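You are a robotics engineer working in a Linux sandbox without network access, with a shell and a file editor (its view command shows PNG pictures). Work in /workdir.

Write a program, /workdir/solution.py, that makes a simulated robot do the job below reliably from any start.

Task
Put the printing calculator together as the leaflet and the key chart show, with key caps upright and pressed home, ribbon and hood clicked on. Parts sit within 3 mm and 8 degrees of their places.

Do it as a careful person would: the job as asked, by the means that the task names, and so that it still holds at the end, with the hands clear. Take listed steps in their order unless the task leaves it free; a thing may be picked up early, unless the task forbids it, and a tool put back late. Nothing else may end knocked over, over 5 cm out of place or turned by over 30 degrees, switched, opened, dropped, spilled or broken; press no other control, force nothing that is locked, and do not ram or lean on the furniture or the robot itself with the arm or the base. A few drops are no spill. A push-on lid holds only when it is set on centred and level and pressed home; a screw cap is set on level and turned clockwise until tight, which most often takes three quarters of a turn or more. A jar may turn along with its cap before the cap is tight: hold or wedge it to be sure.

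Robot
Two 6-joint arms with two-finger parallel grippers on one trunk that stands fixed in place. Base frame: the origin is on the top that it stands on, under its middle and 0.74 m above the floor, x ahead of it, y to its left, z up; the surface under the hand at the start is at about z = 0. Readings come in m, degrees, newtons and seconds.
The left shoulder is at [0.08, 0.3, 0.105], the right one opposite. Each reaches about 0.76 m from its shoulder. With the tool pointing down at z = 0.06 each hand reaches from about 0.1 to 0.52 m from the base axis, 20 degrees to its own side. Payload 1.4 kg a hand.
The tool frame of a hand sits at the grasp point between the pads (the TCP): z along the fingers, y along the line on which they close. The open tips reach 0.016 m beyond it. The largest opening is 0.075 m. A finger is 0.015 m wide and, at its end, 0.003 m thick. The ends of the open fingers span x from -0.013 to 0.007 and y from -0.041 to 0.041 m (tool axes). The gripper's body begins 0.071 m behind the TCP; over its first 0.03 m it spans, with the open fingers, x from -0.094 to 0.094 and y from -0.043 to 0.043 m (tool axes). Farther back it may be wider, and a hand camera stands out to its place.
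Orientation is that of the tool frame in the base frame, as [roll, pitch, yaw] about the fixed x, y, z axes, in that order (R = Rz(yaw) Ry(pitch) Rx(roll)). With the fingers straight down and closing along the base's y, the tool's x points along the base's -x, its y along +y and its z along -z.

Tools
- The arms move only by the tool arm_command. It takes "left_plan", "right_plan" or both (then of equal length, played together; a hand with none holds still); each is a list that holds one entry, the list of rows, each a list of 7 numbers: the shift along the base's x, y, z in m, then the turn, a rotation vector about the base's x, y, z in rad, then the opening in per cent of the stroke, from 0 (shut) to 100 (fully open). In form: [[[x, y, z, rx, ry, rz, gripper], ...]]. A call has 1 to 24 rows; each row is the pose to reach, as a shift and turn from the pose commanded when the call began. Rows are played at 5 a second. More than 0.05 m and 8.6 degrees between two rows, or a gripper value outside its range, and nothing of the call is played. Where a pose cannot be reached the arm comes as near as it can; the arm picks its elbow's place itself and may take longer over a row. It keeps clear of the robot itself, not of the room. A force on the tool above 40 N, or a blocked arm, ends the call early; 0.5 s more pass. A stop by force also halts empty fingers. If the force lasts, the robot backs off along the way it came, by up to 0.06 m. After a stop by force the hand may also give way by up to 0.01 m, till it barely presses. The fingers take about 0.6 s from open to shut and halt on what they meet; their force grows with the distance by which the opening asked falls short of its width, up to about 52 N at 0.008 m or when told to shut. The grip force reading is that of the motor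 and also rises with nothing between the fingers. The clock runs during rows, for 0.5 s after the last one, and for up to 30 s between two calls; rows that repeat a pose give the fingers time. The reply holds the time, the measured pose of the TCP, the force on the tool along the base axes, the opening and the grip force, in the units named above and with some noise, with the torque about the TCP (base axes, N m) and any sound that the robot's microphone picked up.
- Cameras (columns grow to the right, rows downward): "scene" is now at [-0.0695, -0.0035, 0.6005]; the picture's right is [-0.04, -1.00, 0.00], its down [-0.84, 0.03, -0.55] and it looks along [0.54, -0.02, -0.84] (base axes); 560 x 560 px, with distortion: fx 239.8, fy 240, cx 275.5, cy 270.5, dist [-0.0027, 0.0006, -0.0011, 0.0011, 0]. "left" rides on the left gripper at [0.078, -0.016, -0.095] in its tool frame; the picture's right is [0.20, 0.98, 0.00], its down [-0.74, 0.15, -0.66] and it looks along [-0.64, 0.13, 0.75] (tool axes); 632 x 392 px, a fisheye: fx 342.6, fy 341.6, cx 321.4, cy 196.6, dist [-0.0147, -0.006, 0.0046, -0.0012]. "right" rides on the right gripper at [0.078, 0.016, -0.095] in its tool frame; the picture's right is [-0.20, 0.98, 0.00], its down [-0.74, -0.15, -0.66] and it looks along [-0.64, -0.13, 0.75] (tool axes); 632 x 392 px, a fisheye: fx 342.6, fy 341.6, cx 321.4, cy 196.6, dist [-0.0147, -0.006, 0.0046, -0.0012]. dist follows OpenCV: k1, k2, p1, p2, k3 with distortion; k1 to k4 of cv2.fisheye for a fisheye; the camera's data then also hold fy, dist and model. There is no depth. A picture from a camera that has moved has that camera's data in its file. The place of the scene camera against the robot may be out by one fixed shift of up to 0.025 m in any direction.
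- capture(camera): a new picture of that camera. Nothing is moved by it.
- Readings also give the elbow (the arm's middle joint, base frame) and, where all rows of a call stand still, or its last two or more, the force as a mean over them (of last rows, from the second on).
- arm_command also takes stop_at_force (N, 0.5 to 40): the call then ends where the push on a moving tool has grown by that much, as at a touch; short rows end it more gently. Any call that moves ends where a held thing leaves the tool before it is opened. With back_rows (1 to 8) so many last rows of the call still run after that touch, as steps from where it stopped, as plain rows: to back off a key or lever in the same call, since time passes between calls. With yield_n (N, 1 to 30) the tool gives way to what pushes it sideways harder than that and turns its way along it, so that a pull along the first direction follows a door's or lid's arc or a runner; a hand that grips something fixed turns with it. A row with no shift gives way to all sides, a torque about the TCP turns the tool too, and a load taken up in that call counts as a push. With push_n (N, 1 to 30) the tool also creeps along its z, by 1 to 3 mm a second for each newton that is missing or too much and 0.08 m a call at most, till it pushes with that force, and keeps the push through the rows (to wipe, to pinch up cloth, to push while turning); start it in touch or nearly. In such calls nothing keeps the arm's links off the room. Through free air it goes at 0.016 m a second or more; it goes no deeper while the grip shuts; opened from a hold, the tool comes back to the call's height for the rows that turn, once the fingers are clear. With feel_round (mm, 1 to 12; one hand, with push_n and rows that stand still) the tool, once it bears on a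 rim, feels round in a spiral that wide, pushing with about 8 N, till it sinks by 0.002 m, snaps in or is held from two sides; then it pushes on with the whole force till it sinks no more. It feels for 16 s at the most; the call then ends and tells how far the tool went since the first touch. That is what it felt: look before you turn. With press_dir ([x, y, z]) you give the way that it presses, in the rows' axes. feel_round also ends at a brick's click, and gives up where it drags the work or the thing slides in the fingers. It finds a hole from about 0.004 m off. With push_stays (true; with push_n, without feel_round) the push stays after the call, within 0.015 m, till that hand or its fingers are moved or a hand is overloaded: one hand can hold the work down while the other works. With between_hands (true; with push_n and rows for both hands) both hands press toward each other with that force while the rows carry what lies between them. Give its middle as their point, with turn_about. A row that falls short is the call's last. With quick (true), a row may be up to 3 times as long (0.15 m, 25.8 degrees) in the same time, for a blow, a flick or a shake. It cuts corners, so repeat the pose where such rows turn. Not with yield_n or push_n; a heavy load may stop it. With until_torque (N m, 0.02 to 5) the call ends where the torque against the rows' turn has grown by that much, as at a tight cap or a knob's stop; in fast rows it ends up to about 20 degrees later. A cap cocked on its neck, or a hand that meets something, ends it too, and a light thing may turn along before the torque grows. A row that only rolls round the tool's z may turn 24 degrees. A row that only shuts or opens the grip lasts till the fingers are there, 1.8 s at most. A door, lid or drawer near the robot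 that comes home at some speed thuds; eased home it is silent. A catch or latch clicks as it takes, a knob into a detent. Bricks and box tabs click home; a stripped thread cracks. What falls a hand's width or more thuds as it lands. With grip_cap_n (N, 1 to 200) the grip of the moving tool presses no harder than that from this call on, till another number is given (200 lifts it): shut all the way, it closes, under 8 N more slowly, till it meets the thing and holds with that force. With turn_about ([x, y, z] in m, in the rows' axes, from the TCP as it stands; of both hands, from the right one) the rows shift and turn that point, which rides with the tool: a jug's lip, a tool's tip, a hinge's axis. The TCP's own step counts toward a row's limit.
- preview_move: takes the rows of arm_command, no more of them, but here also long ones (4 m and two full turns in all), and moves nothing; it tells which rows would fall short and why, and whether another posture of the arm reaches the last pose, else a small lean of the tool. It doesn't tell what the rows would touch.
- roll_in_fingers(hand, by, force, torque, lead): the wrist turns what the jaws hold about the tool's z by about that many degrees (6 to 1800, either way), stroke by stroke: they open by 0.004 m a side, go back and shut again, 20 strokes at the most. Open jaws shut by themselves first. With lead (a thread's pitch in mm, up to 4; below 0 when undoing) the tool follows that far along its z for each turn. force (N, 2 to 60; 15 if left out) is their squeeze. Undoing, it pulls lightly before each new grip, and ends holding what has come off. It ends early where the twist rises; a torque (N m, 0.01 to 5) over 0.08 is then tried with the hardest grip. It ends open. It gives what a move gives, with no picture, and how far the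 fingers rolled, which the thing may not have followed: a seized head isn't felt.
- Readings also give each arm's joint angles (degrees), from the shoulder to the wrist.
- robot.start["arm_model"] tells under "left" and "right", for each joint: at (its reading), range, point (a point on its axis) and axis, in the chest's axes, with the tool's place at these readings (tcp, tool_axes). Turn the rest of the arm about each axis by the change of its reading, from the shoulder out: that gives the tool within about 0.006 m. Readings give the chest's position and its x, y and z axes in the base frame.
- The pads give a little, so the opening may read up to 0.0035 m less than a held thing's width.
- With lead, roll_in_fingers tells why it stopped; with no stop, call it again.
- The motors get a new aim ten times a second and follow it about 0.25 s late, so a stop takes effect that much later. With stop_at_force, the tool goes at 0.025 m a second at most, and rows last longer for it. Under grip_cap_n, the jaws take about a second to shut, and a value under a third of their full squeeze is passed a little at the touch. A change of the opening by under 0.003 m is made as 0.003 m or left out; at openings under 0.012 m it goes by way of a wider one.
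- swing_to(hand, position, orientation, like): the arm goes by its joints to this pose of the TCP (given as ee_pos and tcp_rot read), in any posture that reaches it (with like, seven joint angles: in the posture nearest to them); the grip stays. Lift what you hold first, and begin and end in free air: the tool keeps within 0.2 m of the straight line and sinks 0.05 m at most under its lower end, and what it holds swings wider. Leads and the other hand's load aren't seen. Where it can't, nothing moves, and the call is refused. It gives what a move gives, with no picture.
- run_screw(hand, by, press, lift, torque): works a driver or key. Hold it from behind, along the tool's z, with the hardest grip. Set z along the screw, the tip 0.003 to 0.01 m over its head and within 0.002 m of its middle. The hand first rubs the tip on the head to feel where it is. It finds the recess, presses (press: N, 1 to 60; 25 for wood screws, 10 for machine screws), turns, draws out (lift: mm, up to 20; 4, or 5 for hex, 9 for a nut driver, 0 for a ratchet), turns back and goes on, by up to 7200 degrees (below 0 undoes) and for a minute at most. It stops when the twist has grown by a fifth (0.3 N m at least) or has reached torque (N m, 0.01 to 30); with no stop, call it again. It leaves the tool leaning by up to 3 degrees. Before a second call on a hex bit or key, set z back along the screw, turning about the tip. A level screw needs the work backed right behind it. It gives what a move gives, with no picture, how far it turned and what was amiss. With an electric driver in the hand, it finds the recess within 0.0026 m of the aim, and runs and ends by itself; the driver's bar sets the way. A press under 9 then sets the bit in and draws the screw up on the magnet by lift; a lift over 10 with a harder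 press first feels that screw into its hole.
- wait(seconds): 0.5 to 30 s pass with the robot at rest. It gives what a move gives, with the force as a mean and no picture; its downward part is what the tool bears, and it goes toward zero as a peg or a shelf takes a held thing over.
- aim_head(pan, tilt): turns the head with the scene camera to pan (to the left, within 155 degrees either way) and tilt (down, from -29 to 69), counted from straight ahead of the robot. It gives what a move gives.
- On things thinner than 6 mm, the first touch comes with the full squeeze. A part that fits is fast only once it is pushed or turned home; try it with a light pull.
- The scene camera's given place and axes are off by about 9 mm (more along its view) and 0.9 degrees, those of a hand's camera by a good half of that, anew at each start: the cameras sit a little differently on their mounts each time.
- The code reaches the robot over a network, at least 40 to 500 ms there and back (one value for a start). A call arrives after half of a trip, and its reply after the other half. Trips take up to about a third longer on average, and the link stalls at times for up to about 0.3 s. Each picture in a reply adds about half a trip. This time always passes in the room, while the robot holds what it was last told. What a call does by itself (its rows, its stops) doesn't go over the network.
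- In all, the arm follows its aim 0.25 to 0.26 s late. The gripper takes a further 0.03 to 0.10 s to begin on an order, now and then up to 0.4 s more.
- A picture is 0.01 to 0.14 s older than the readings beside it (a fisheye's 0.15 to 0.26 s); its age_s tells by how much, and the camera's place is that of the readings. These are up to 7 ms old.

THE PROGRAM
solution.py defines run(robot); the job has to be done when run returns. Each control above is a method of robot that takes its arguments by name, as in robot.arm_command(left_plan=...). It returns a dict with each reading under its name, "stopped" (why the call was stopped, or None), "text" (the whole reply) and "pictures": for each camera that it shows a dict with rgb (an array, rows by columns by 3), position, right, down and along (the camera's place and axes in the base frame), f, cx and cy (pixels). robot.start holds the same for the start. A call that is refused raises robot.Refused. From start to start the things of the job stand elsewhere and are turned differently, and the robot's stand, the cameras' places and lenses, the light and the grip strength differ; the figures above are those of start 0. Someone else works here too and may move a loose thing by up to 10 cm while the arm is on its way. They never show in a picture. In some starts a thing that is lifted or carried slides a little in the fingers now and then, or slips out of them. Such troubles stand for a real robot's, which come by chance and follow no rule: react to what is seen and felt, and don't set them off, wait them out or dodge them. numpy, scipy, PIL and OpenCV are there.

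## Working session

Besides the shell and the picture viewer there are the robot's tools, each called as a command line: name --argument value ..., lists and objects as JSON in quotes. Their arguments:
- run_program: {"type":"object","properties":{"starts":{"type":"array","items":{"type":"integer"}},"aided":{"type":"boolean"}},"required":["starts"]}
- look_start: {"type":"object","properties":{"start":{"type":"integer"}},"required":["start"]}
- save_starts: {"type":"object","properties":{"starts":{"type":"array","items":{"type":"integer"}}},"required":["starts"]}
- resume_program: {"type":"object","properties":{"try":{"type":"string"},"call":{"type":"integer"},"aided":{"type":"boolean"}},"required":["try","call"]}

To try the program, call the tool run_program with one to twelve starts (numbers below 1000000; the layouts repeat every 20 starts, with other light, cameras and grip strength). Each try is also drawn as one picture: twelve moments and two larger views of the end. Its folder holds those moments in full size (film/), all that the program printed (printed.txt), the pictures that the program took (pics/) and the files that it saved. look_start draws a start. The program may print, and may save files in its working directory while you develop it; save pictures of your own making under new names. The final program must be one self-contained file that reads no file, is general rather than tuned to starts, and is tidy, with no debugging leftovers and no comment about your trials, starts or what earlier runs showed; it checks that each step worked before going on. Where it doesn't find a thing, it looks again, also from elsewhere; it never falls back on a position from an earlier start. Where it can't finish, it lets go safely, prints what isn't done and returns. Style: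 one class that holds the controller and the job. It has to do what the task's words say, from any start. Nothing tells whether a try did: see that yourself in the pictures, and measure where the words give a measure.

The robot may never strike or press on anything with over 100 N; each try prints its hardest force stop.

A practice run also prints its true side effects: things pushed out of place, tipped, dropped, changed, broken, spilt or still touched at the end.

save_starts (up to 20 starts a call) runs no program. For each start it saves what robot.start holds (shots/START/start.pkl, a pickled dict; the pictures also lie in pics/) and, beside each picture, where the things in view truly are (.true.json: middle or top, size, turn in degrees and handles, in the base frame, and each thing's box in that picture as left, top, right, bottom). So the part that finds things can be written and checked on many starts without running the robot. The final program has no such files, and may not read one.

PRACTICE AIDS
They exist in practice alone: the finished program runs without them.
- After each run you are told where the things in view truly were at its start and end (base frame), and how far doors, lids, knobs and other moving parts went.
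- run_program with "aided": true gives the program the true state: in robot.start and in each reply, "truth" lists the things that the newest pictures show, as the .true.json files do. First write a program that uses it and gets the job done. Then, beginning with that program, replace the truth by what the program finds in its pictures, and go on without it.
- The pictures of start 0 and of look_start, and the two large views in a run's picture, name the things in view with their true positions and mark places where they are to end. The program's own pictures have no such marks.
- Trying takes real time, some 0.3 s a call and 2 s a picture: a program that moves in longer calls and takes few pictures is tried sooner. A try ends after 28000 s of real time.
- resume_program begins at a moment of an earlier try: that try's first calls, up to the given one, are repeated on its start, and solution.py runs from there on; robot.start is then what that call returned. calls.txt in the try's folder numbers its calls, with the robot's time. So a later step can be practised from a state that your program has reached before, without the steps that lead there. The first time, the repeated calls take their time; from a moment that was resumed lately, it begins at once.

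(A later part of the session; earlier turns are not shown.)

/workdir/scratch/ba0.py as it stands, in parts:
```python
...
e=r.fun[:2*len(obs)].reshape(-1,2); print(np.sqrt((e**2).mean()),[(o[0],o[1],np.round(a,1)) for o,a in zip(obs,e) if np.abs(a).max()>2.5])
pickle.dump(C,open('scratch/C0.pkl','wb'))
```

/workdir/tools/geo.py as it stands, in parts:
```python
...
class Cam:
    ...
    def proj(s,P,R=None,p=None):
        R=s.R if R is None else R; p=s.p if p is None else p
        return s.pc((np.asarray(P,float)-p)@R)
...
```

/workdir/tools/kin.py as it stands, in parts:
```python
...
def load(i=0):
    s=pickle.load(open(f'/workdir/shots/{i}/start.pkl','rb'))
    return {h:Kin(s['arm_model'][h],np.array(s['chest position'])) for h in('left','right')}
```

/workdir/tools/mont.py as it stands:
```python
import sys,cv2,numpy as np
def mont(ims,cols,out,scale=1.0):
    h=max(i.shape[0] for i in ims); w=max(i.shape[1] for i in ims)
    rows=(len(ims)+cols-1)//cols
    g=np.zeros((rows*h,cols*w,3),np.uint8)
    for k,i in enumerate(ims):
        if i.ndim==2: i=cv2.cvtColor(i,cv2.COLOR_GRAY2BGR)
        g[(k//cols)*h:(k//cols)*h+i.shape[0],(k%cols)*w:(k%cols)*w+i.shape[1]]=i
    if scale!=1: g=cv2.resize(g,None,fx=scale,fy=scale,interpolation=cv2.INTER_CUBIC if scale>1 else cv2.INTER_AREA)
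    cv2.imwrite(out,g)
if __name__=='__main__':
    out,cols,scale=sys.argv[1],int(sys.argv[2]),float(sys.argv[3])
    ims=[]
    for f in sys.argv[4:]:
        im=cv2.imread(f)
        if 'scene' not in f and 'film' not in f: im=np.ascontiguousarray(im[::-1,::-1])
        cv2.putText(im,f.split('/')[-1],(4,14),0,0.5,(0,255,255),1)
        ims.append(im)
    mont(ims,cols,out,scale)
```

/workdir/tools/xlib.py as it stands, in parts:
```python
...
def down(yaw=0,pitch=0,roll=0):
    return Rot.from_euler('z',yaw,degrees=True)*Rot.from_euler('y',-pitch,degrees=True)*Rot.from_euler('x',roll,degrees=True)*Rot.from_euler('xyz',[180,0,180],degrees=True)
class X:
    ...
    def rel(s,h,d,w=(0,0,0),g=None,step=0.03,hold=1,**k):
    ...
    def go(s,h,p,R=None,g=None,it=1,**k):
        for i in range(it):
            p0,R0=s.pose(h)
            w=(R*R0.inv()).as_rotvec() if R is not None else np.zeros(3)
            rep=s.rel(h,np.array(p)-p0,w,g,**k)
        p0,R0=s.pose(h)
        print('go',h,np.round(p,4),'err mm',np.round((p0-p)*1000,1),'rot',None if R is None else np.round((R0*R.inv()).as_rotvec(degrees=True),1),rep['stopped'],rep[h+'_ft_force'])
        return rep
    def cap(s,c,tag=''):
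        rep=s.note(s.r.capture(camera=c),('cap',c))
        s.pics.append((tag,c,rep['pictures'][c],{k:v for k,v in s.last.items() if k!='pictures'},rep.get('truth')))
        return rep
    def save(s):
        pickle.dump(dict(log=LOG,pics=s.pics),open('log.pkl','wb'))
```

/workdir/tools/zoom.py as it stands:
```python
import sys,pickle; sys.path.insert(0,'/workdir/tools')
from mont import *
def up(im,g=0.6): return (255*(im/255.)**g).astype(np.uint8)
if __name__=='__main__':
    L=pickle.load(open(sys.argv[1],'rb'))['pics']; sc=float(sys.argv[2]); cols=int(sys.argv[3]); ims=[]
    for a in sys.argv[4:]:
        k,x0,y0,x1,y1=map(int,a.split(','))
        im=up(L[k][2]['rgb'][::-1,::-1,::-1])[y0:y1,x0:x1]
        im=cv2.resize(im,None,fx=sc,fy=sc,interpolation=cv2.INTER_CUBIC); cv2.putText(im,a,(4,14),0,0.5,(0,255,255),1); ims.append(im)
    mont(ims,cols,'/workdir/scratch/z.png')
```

View /workdir/scratch/z.png

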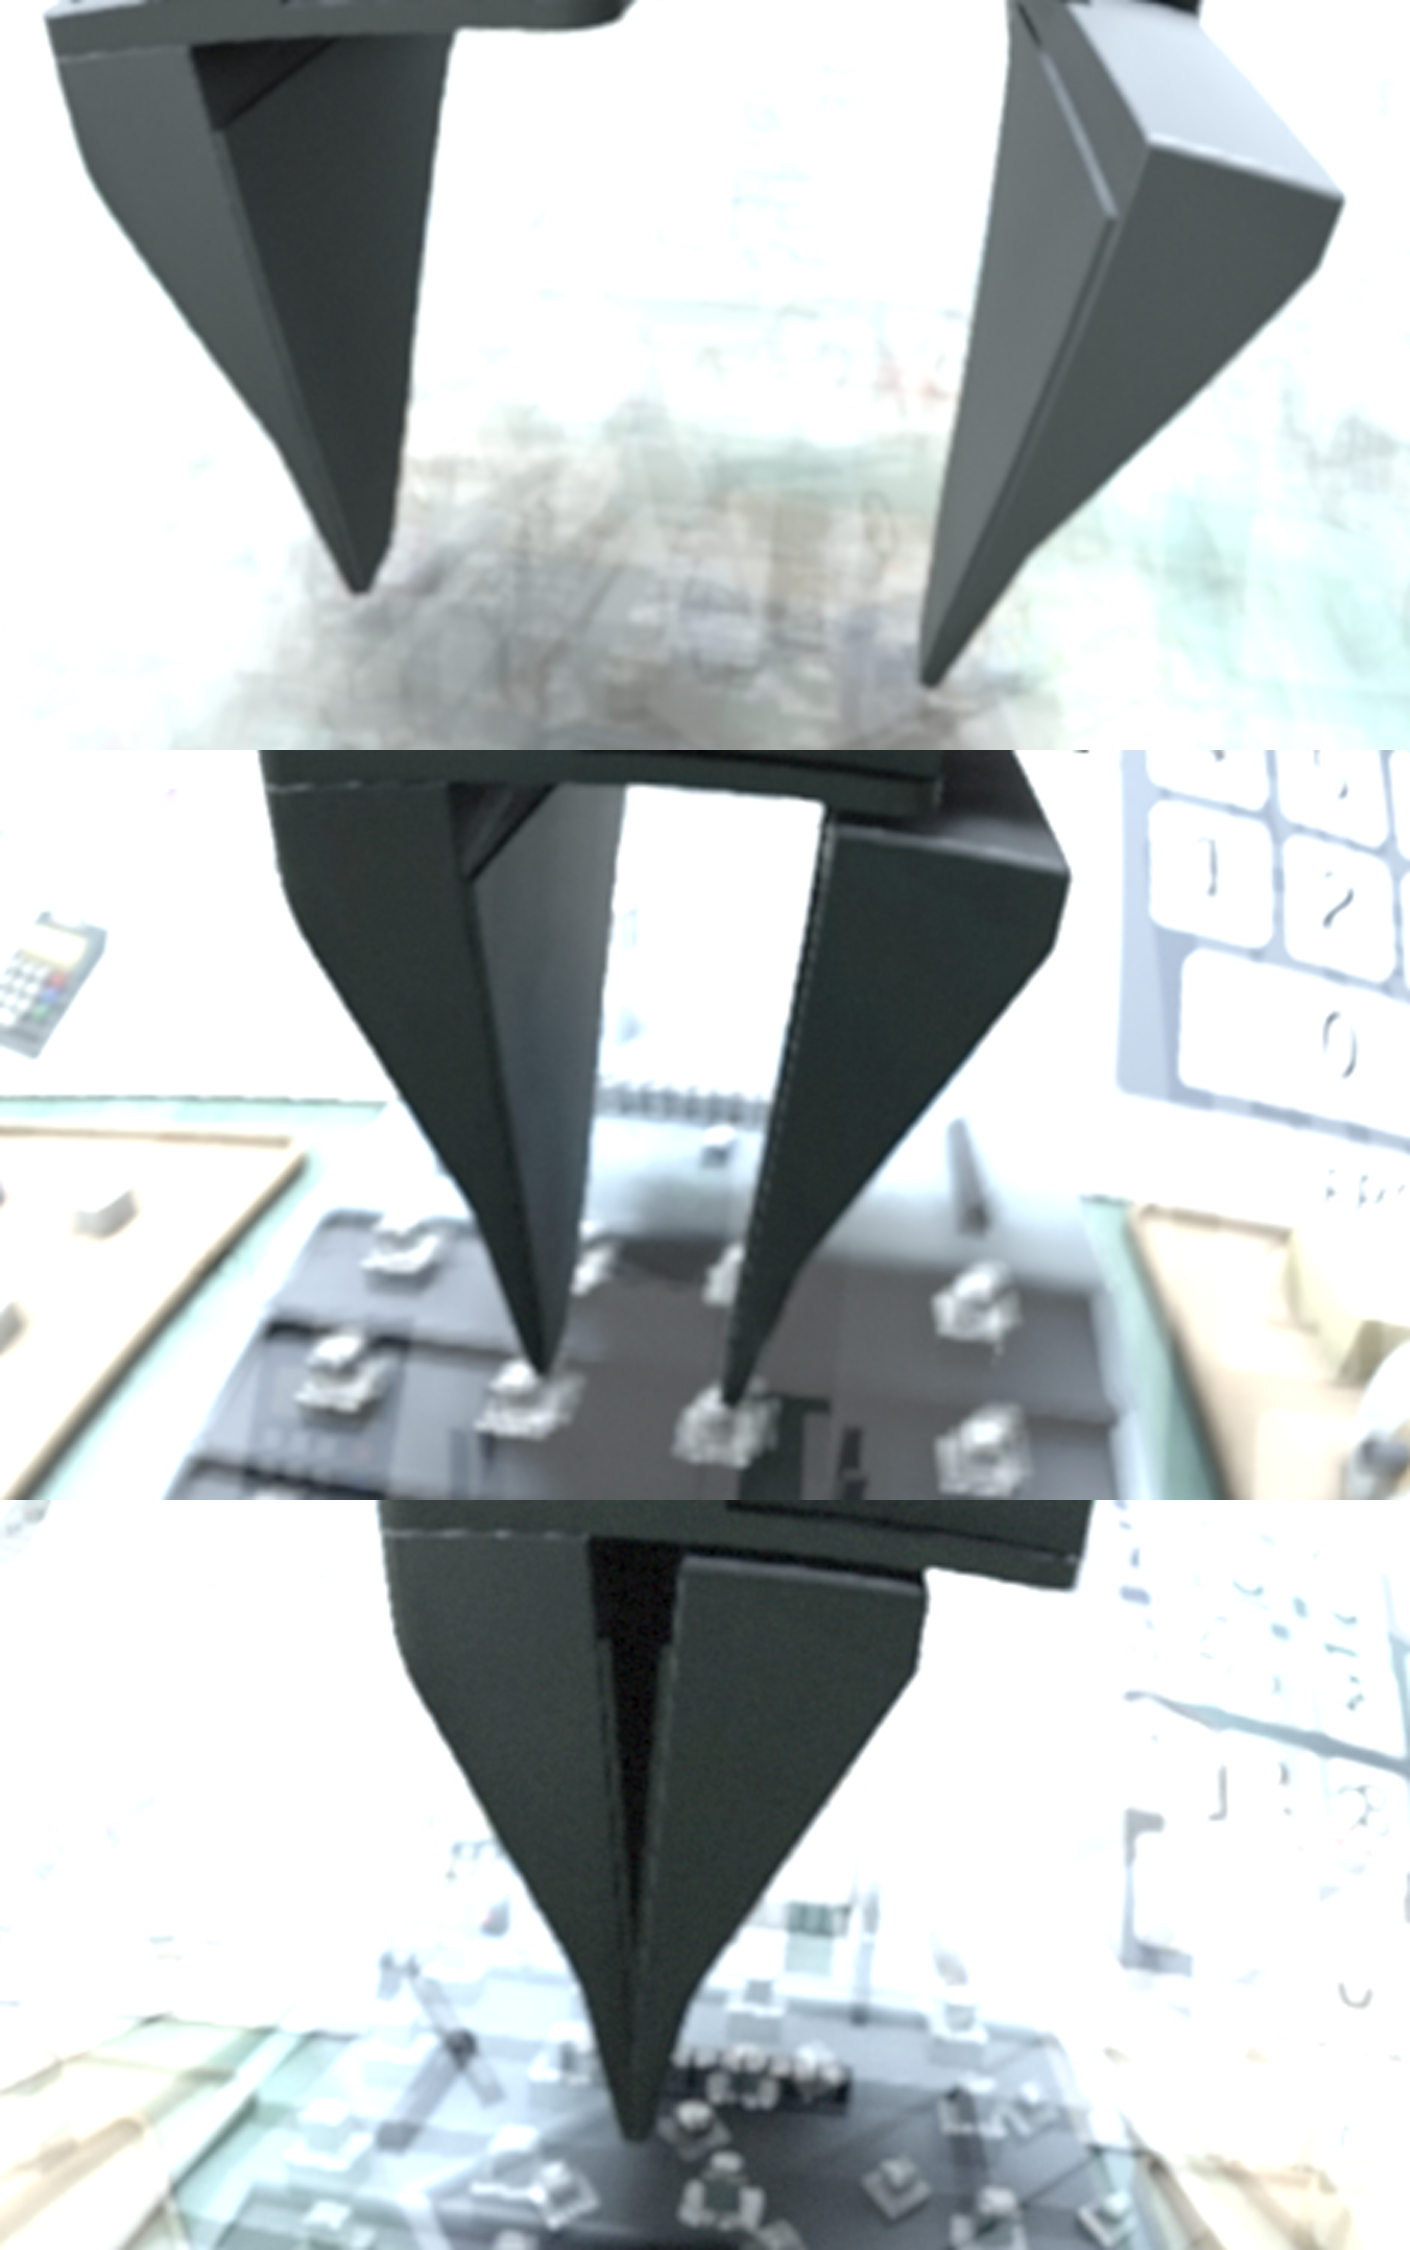

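```bash
cd /workdir; cat > scratch/e3.py <<'EOF'
def run(robot):
    x=X(robot)
    try:
        for h,sg in(('left',1),('right',-1)):
            x.go(h,[0.40,sg*0.25,0.17],down(0,35),hold=3)
            for g in (100,75,55,35,23,10,0):
                x.rel(h,[0,0,0],g=g,hold=5); x.cap(h,'open')
        x.go('right',[0.3,-0.25,0.17],down(90,45),g=100)
        x.go('left',[0.3,0.06,0.15],down(0,0),g=30)
        for p,yaw in (([0.3,-0.03,0.17],90),([0.27,-0.03,0.15],70)):
            x.go('right',p,down(yaw,45),hold=3); x.cap('right','cross')
        x.go('right',[0.3,-0.05,0.15],down(90,50),hold=3)
        for yaw in (-45,-90):
            x.go('left',[0.3,0.06,0.15],down(yaw,0),hold=3); x.cap('right','cross')
    finally:
        x.save()
EOF
cat tools/xlib.py scratch/e3.py > solution.py
```

```text
(no output)
```

run_program --starts '[0]'

```text
start 0: the program ran to its end; ended at 50 s after 41 calls; force stops 0; side effects: none; picture: runs/006_start0/film.png
truly, at the start (base frame, m): paper roll middle [0.34, -0.185, 0.028], turned -90.0 degrees; zero key cap middle [0.226, 0.244, 0.011], turned -98.0 degrees; one key cap middle [0.344, 0.244, 0.011], turned -91.0 degrees; two key cap middle [0.255, -0.17, 0.011], turned 6.0 degrees; three key cap middle [0.404, 0.184, 0.011], turned -94.0 degrees; four key cap middle [0.284, 0.244, 0.011], turned -177.0 degrees; five key cap middle [0.404, 0.304, 0.011], turned -97.0 degrees; six key cap middle [0.255, -0.29, 0.011], turned -90.0 degrees; seven key cap middle [0.344, 0.184, 0.011], turned 7.0 degrees; eight key cap middle [0.255, -0.23, 0.011], turned -93.0 degrees; nine key cap middle [0.344, 0.304, 0.011], turned -176.0 degrees; total key cap middle [0.284, 0.184, 0.011], turned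 -96.0 degrees; plus key cap middle [0.404, 0.244, 0.011], turned -89.0 degrees; minus key cap middle [0.284, 0.304, 0.011], turned 8.0 degrees; ribbon cassette middle [0.34, -0.285, 0.012], turned -90.0 degrees; printer hood middle [0.423, -0.23, 0.016], turned -90.0 degrees
truly, at the end (base frame, m): paper roll middle [0.34, -0.185, 0.028], turned -90.0 degrees; zero key cap middle [0.226, 0.244, 0.011], turned -98.0 degrees; one key cap middle [0.344, 0.244, 0.011], turned -91.0 degrees; two key cap middle [0.255, -0.17, 0.011], turned 6.0 degrees; three key cap middle [0.404, 0.184, 0.011], turned -94.0 degrees; four key cap middle [0.284, 0.244, 0.011], turned -177.0 degrees; five key cap middle [0.404, 0.304, 0.011], turned -97.0 degrees; six key cap middle [0.255, -0.29, 0.011], turned -90.0 degrees; seven key cap middle [0.344, 0.184, 0.011], turned 7.0 degrees; eight key cap middle [0.255, -0.23, 0.011], turned -93.0 degrees; nine key cap middle [0.344, 0.304, 0.011], turned -176.0 degrees; total key cap middle [0.284, 0.184, 0.011], turned -96.0 degrees; plus key cap middle [0.404, 0.244, 0.011], turned -89.0 degrees; minus key cap middle [0.284, 0.304, 0.011], turned 8.0 degrees; ribbon cassette middle [0.34, -0.285, 0.012], turned -90.0 degrees; printer hood middle [0.423, -0.23, 0.016], turned -90.0 degrees
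go left [0.4  0.25 0.17] err mm [ 0.1 -1.7  0.5] rot [-0.1  0.1 -0.4] None [1.1, -0.4, 1.0]
go right [ 0.4  -0.25  0.17] err mm [ 0.1 -1.4 -0.5] rot [0.2 0.3 0.1] None [0.8, 0.3, 0.6]
go right [ 0.3  -0.25  0.17] err mm [ 0.6  1.9 -0.6] rot [-0.5 -0.1 -2. ] None [0.0, 0.2, -0.1]
go left [0.3  0.06 0.15] err mm [-0.6  1.4  0.4] rot [ 0.4 -0.5 -0.1] None [-0.8, 1.2, -1.0]
go right [ 0.3  -0.03  0.17] err mm [ 0.3 -2.2  0.1] rot [0.1 0.1 0.1] None [0.4, -1.0, -0.3]
go right [ 0.27 -0.03  0.15] err mm [ 2.1  2.  -1.7] rot [ 0.2 -0.1  0. ] None [0.7, 0.0, 0.6]
go right [ 0.3  -0.05  0.15] err mm [-3.2  0.1  0.6] rot [ 0.  -0.3  0.1] None [-1.1, -0.2, -0.5]
go left [0.3  0.06 0.15] err mm [-0.1  1.2  0. ] rot [0.3 0.1 0.6] None [-0.2, 0.9, -0.6]
go left [0.3  0.06 0.15] err mm [ 1.4 -1.2 -3.2] rot [ 0.3  0.3 -0.1] None [0.8, 0.3, -0.7]
```

```bash
cd /workdir; python3 tools/zoom.py runs/006_start0/log.pkl 1.5 2 14,0,0,632,392 15,0,0,632,392 16,0,0,632,392 17,0,0,632,392 2,0,0,632,392 11,0,0,632,392
```

```text
(no output)
```

View /workdir/scratch/z.png

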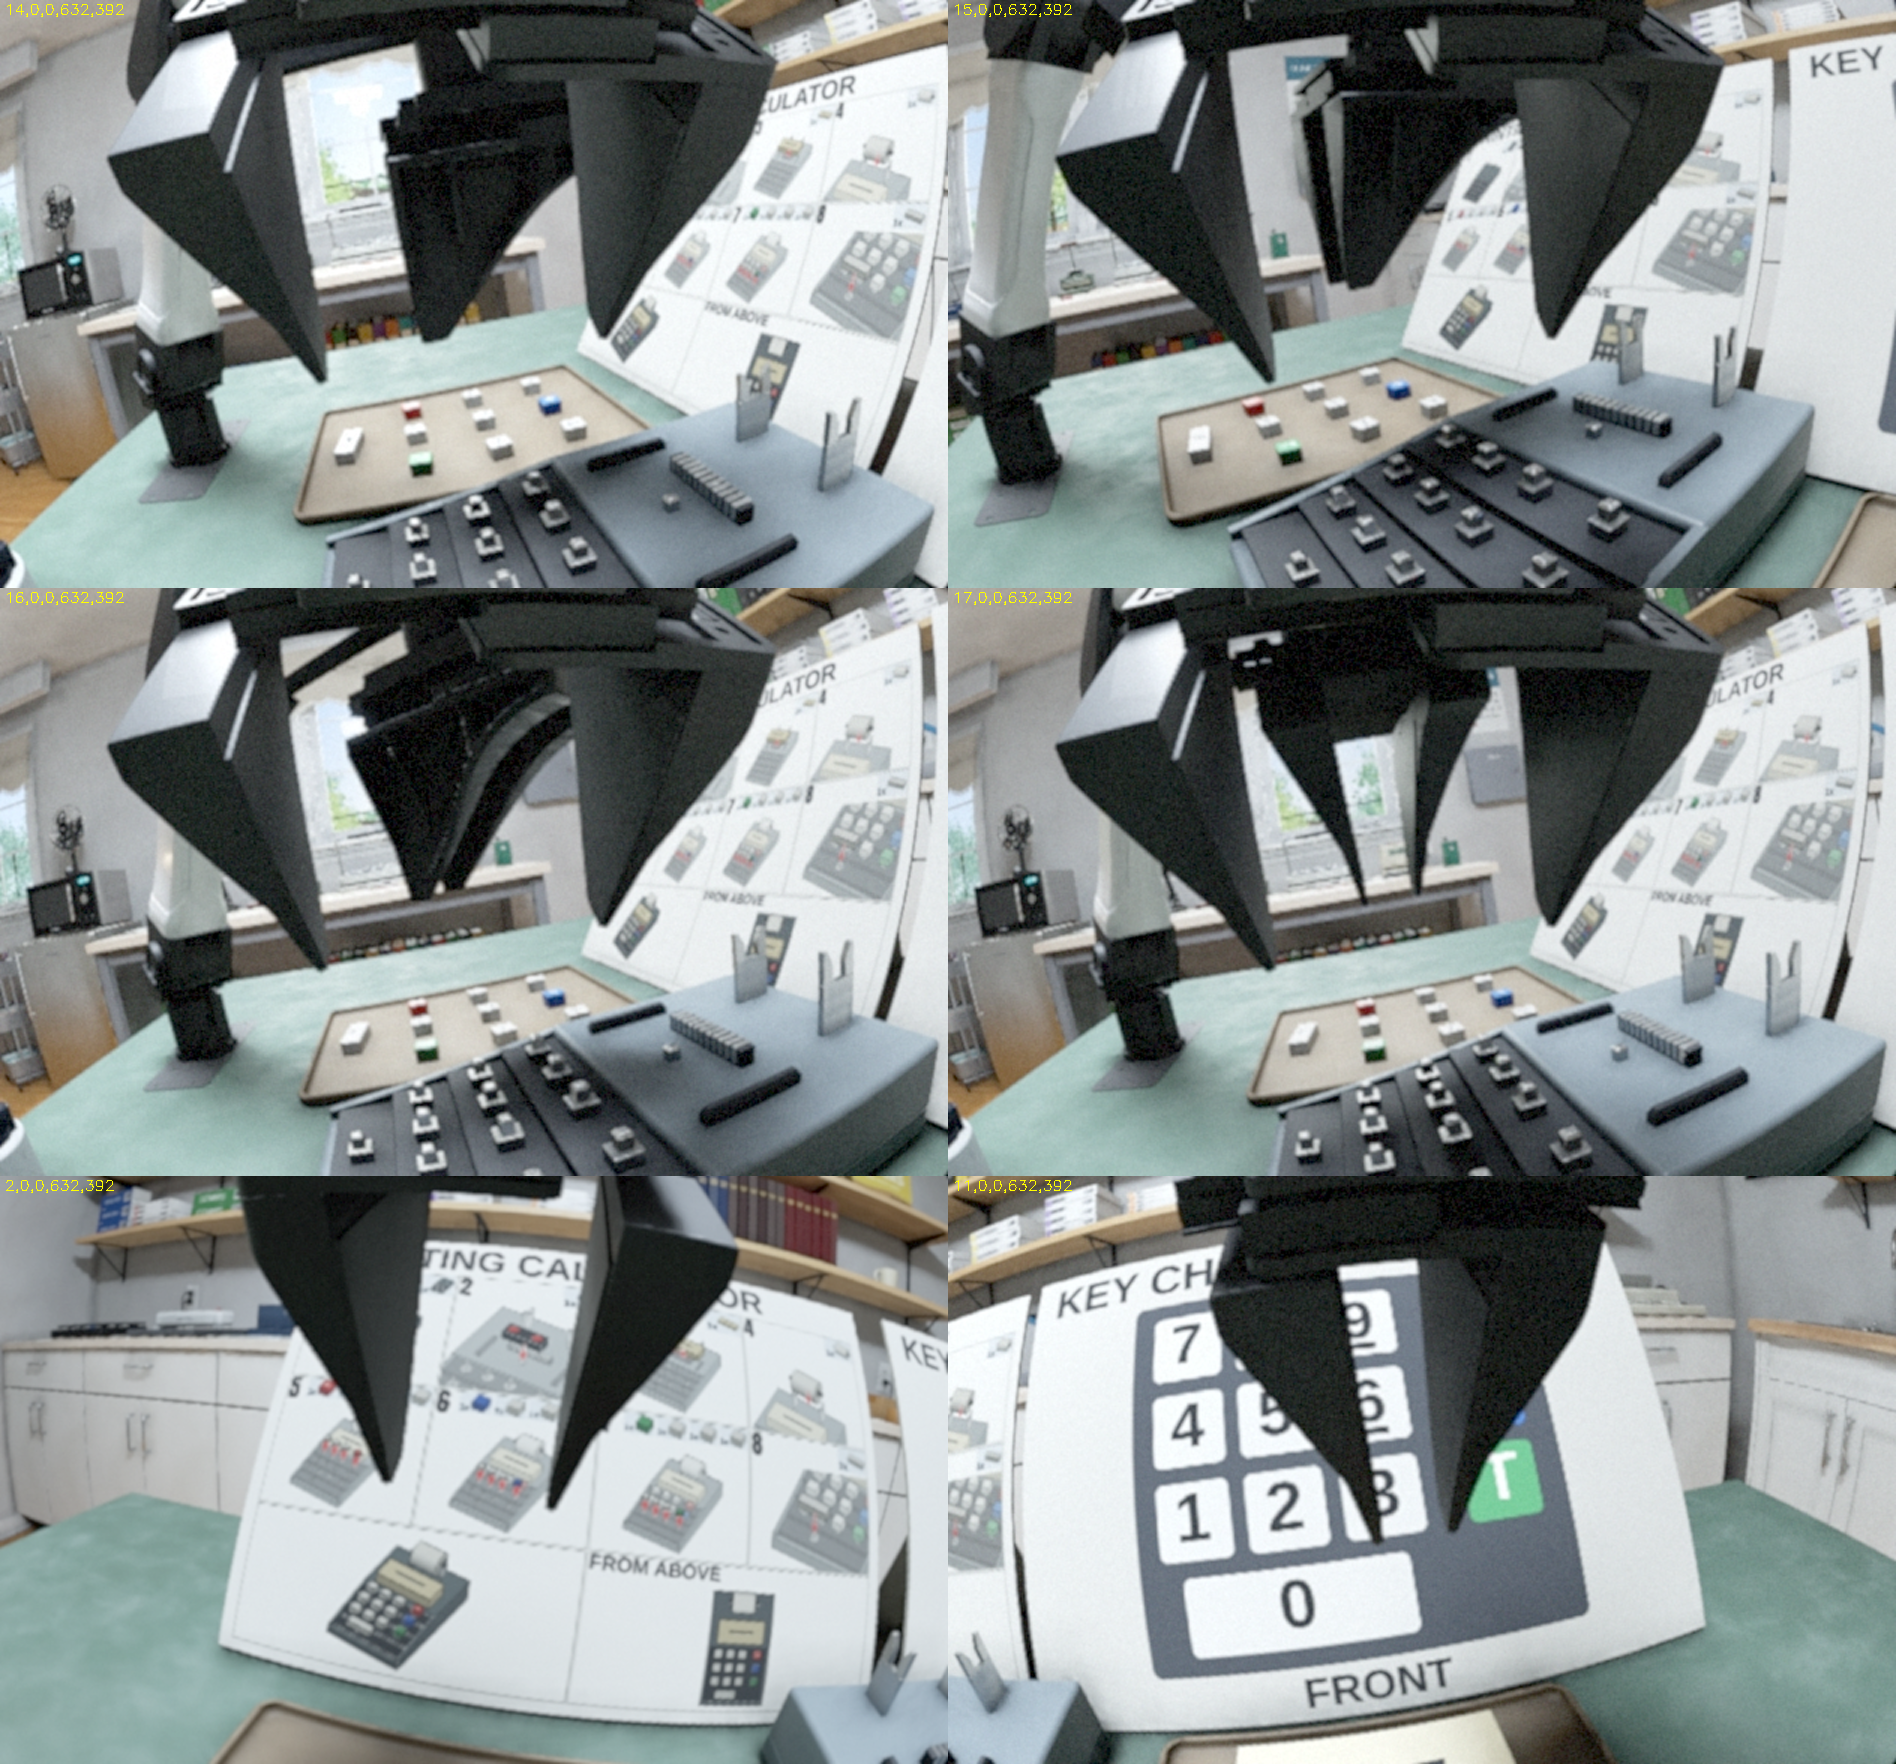

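```bash
cd /workdir; cat > scratch/f0.py <<'EOF'
import sys; sys.path.insert(0,'tools')
from geo import *
from scipy.optimize import least_squares
L=pickle.load(open('runs/005_start0/log.pkl','rb'))['pics']
def toolcam(rec):
    tag,c,p,r,t=rec; cam=Cam(p); R=Rot.from_euler('xyz',r[c+'_tcp_rot'],degrees=True).as_matrix()
    cam.R=R.T@cam.R; cam.p=R.T@(cam.p-np.array(r[c+'_ee_pos'])); return cam
for k in (1,5,9,12,23,30,36): c=toolcam(L[k]); print(L[k][1],np.round(c.p*1000,1),np.round(c.R.T.ravel(),4))
cam=toolcam(L[1])
F={'Ltip':(1,[(360,593),(543,622),(630,640)]),'Rtip':(-1,[(931,686),(731,655),(645,640)]),'A':(-1,[(1343,200),(1070,127),(928,98)]),'B':(-1,[(1318,268),(1053,198),(917,170)]),'C':(-1,[(1030,555),(800,525),(690,495)]),'D':(-1,[(1150,143),(833,78),(683,58)]),'LB':(1,[(92,178),(292,165),(403,160)]),'LC':(1,[(278,450),(478,470),(582,490)]),'Lfar':(1,[(390,545),(562,575)]),'Lpad':(1,[(213,130),(468,130),(600,138)]),'Ltop':(1,[(55,60),(268,40),(385,33)])}
for n,(sg,u) in F.items():
    u=np.array(u,float); u=np.c_[631-((u[:,0]+.5)/3-.5+100),391-((u[:,1]+.5)/3-.5)]
    o=np.array([.075,.0223,0])[:len(u)]
    r=least_squares(lambda P:(cam.proj(P+np.outer(o/2*sg,[0,1,0]))-u).ravel(),[0,0,0.])
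    print(n,np.round(r.x*1000,1),np.round(r.fun,1))
EOF
python3 scratch/f0.py
```

```text
left [ 76.5 -17.3 -95.5] [ 0.2029  0.9792 -0.     -0.7384  0.153  -0.6568 -0.6431  0.1333  0.7541]
left [ 78.9 -17.3 -95.2] [ 2.028e-01  9.792e-01  2.000e-04 -7.388e-01  1.531e-01 -6.563e-01
 -6.427e-01  1.330e-01  7.545e-01]
left [ 76.6 -17.2 -94.9] [ 2.043e-01  9.789e-01 -5.000e-04 -7.381e-01  1.537e-01 -6.570e-01
 -6.431e-01  1.346e-01  7.539e-01]
left [ 76.8 -17.2 -94.6] [ 2.041e-01  9.789e-01  5.000e-04 -7.374e-01  1.541e-01 -6.576e-01
 -6.438e-01  1.339e-01  7.534e-01]
right [ 78.3  16.4 -95.3] [-2.027e-01  9.792e-01  5.000e-04 -7.383e-01 -1.525e-01 -6.569e-01
 -6.432e-01 -1.335e-01  7.539e-01]
right [ 77.4  16.4 -95.3] [-0.2018  0.9794  0.0012 -0.7392 -0.1515 -0.6562 -0.6426 -0.1333  0.7545]
right [ 77.9  16.5 -95.1] [-2.021e-01  9.794e-01  9.000e-04 -7.379e-01 -1.517e-01 -6.576e-01
 -6.439e-01 -1.335e-01  7.534e-01]
Ltip [-3.  -0.7  8.3] [ 0.2  0.1 -0.6 -0.7  0.4  0.7]
Rtip [-3.7 -2.7  9.3] [-0.1  0.1  0.2  0.2 -0.1 -0.3]
A [ -2.7 -25.1 -66.4] [-0.5 -0.2  1.4  0.6 -1.  -0.4]
B [ -2.5 -25.1 -59.7] [-0.7  0.8  1.3  0.2 -0.7 -1. ]
C [ -2.3  -7.9 -18.2] [-0.6 -0.1  1.5  2.5 -1.  -2.4]
D [ -1.2  -5.7 -67.5] [-0.8  1.3  1.5  0.1 -1.  -1.4]
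LB [ -4.2  21.1 -54.7] [ 0.6  2.4 -1.3  0.1  0.9 -2.1]
LC [ -2.3   4.7 -17.9] [ 0.5  0.7 -1.5 -1.4  1.   0.8]
Lfar [-15.8   0.4  12.7] [ 0.1 -0.5 -0.1  0.5]
Lpad [ -1.2   1.4 -60.1] [ 0.4 -0.3 -1.  -0.1  0.6  0.3]
Ltop [ -2.6  20.4 -68.8] [ 0.3 -0.4 -0.9  0.5  0.6 -0.1]
```

```bash
cd /workdir; cat > scratch/rect.py <<'EOF'
import sys; sys.path.insert(0,'tools')
from geo import *; from mont import *
L=pickle.load(open('runs/005_start0/log.pkl','rb'))['pics']; C=pickle.load(open('scratch/C0.pkl','rb'))
ims=[]
s=3.2
for v,z in ((20,52),(21,52),(7,52),(33,52),(16,52),(9,52)):
    c=Cam(L[v][2]); c.R,c.p=C[v]
    X,Y=np.meshgrid(np.arange(490,210,-1/s),np.arange(95,-95,-1/s),indexing='ij')
    u=c.proj(np.stack([X,Y,X*0+z],-1)/1000).astype(np.float32)
    im=cv2.remap(c.rgb[:,:,::-1].copy(),u[...,0],u[...,1],cv2.INTER_CUBIC); im=(255*(im/255.)**.6).astype(np.uint8)
    for x in range(220,490,10): cv2.line(im,(0,int((490-x)*s)),(12,int((490-x)*s)),(0,255,255)); cv2.putText(im,str(x),(14,int((490-x)*s)+4),0,.35,(0,255,255))
    for y in range(-90,91,10): cv2.line(im,(int((95-y)*s),0),(int((95-y)*s),12),(0,255,255)); cv2.putText(im,str(y),(int((95-y)*s)-8,24),0,.35,(0,255,255))
    ims.append(im)
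mont(ims,3,'scratch/z.png')
EOF
python3 scratch/rect.py
```

```text
(no output)
```

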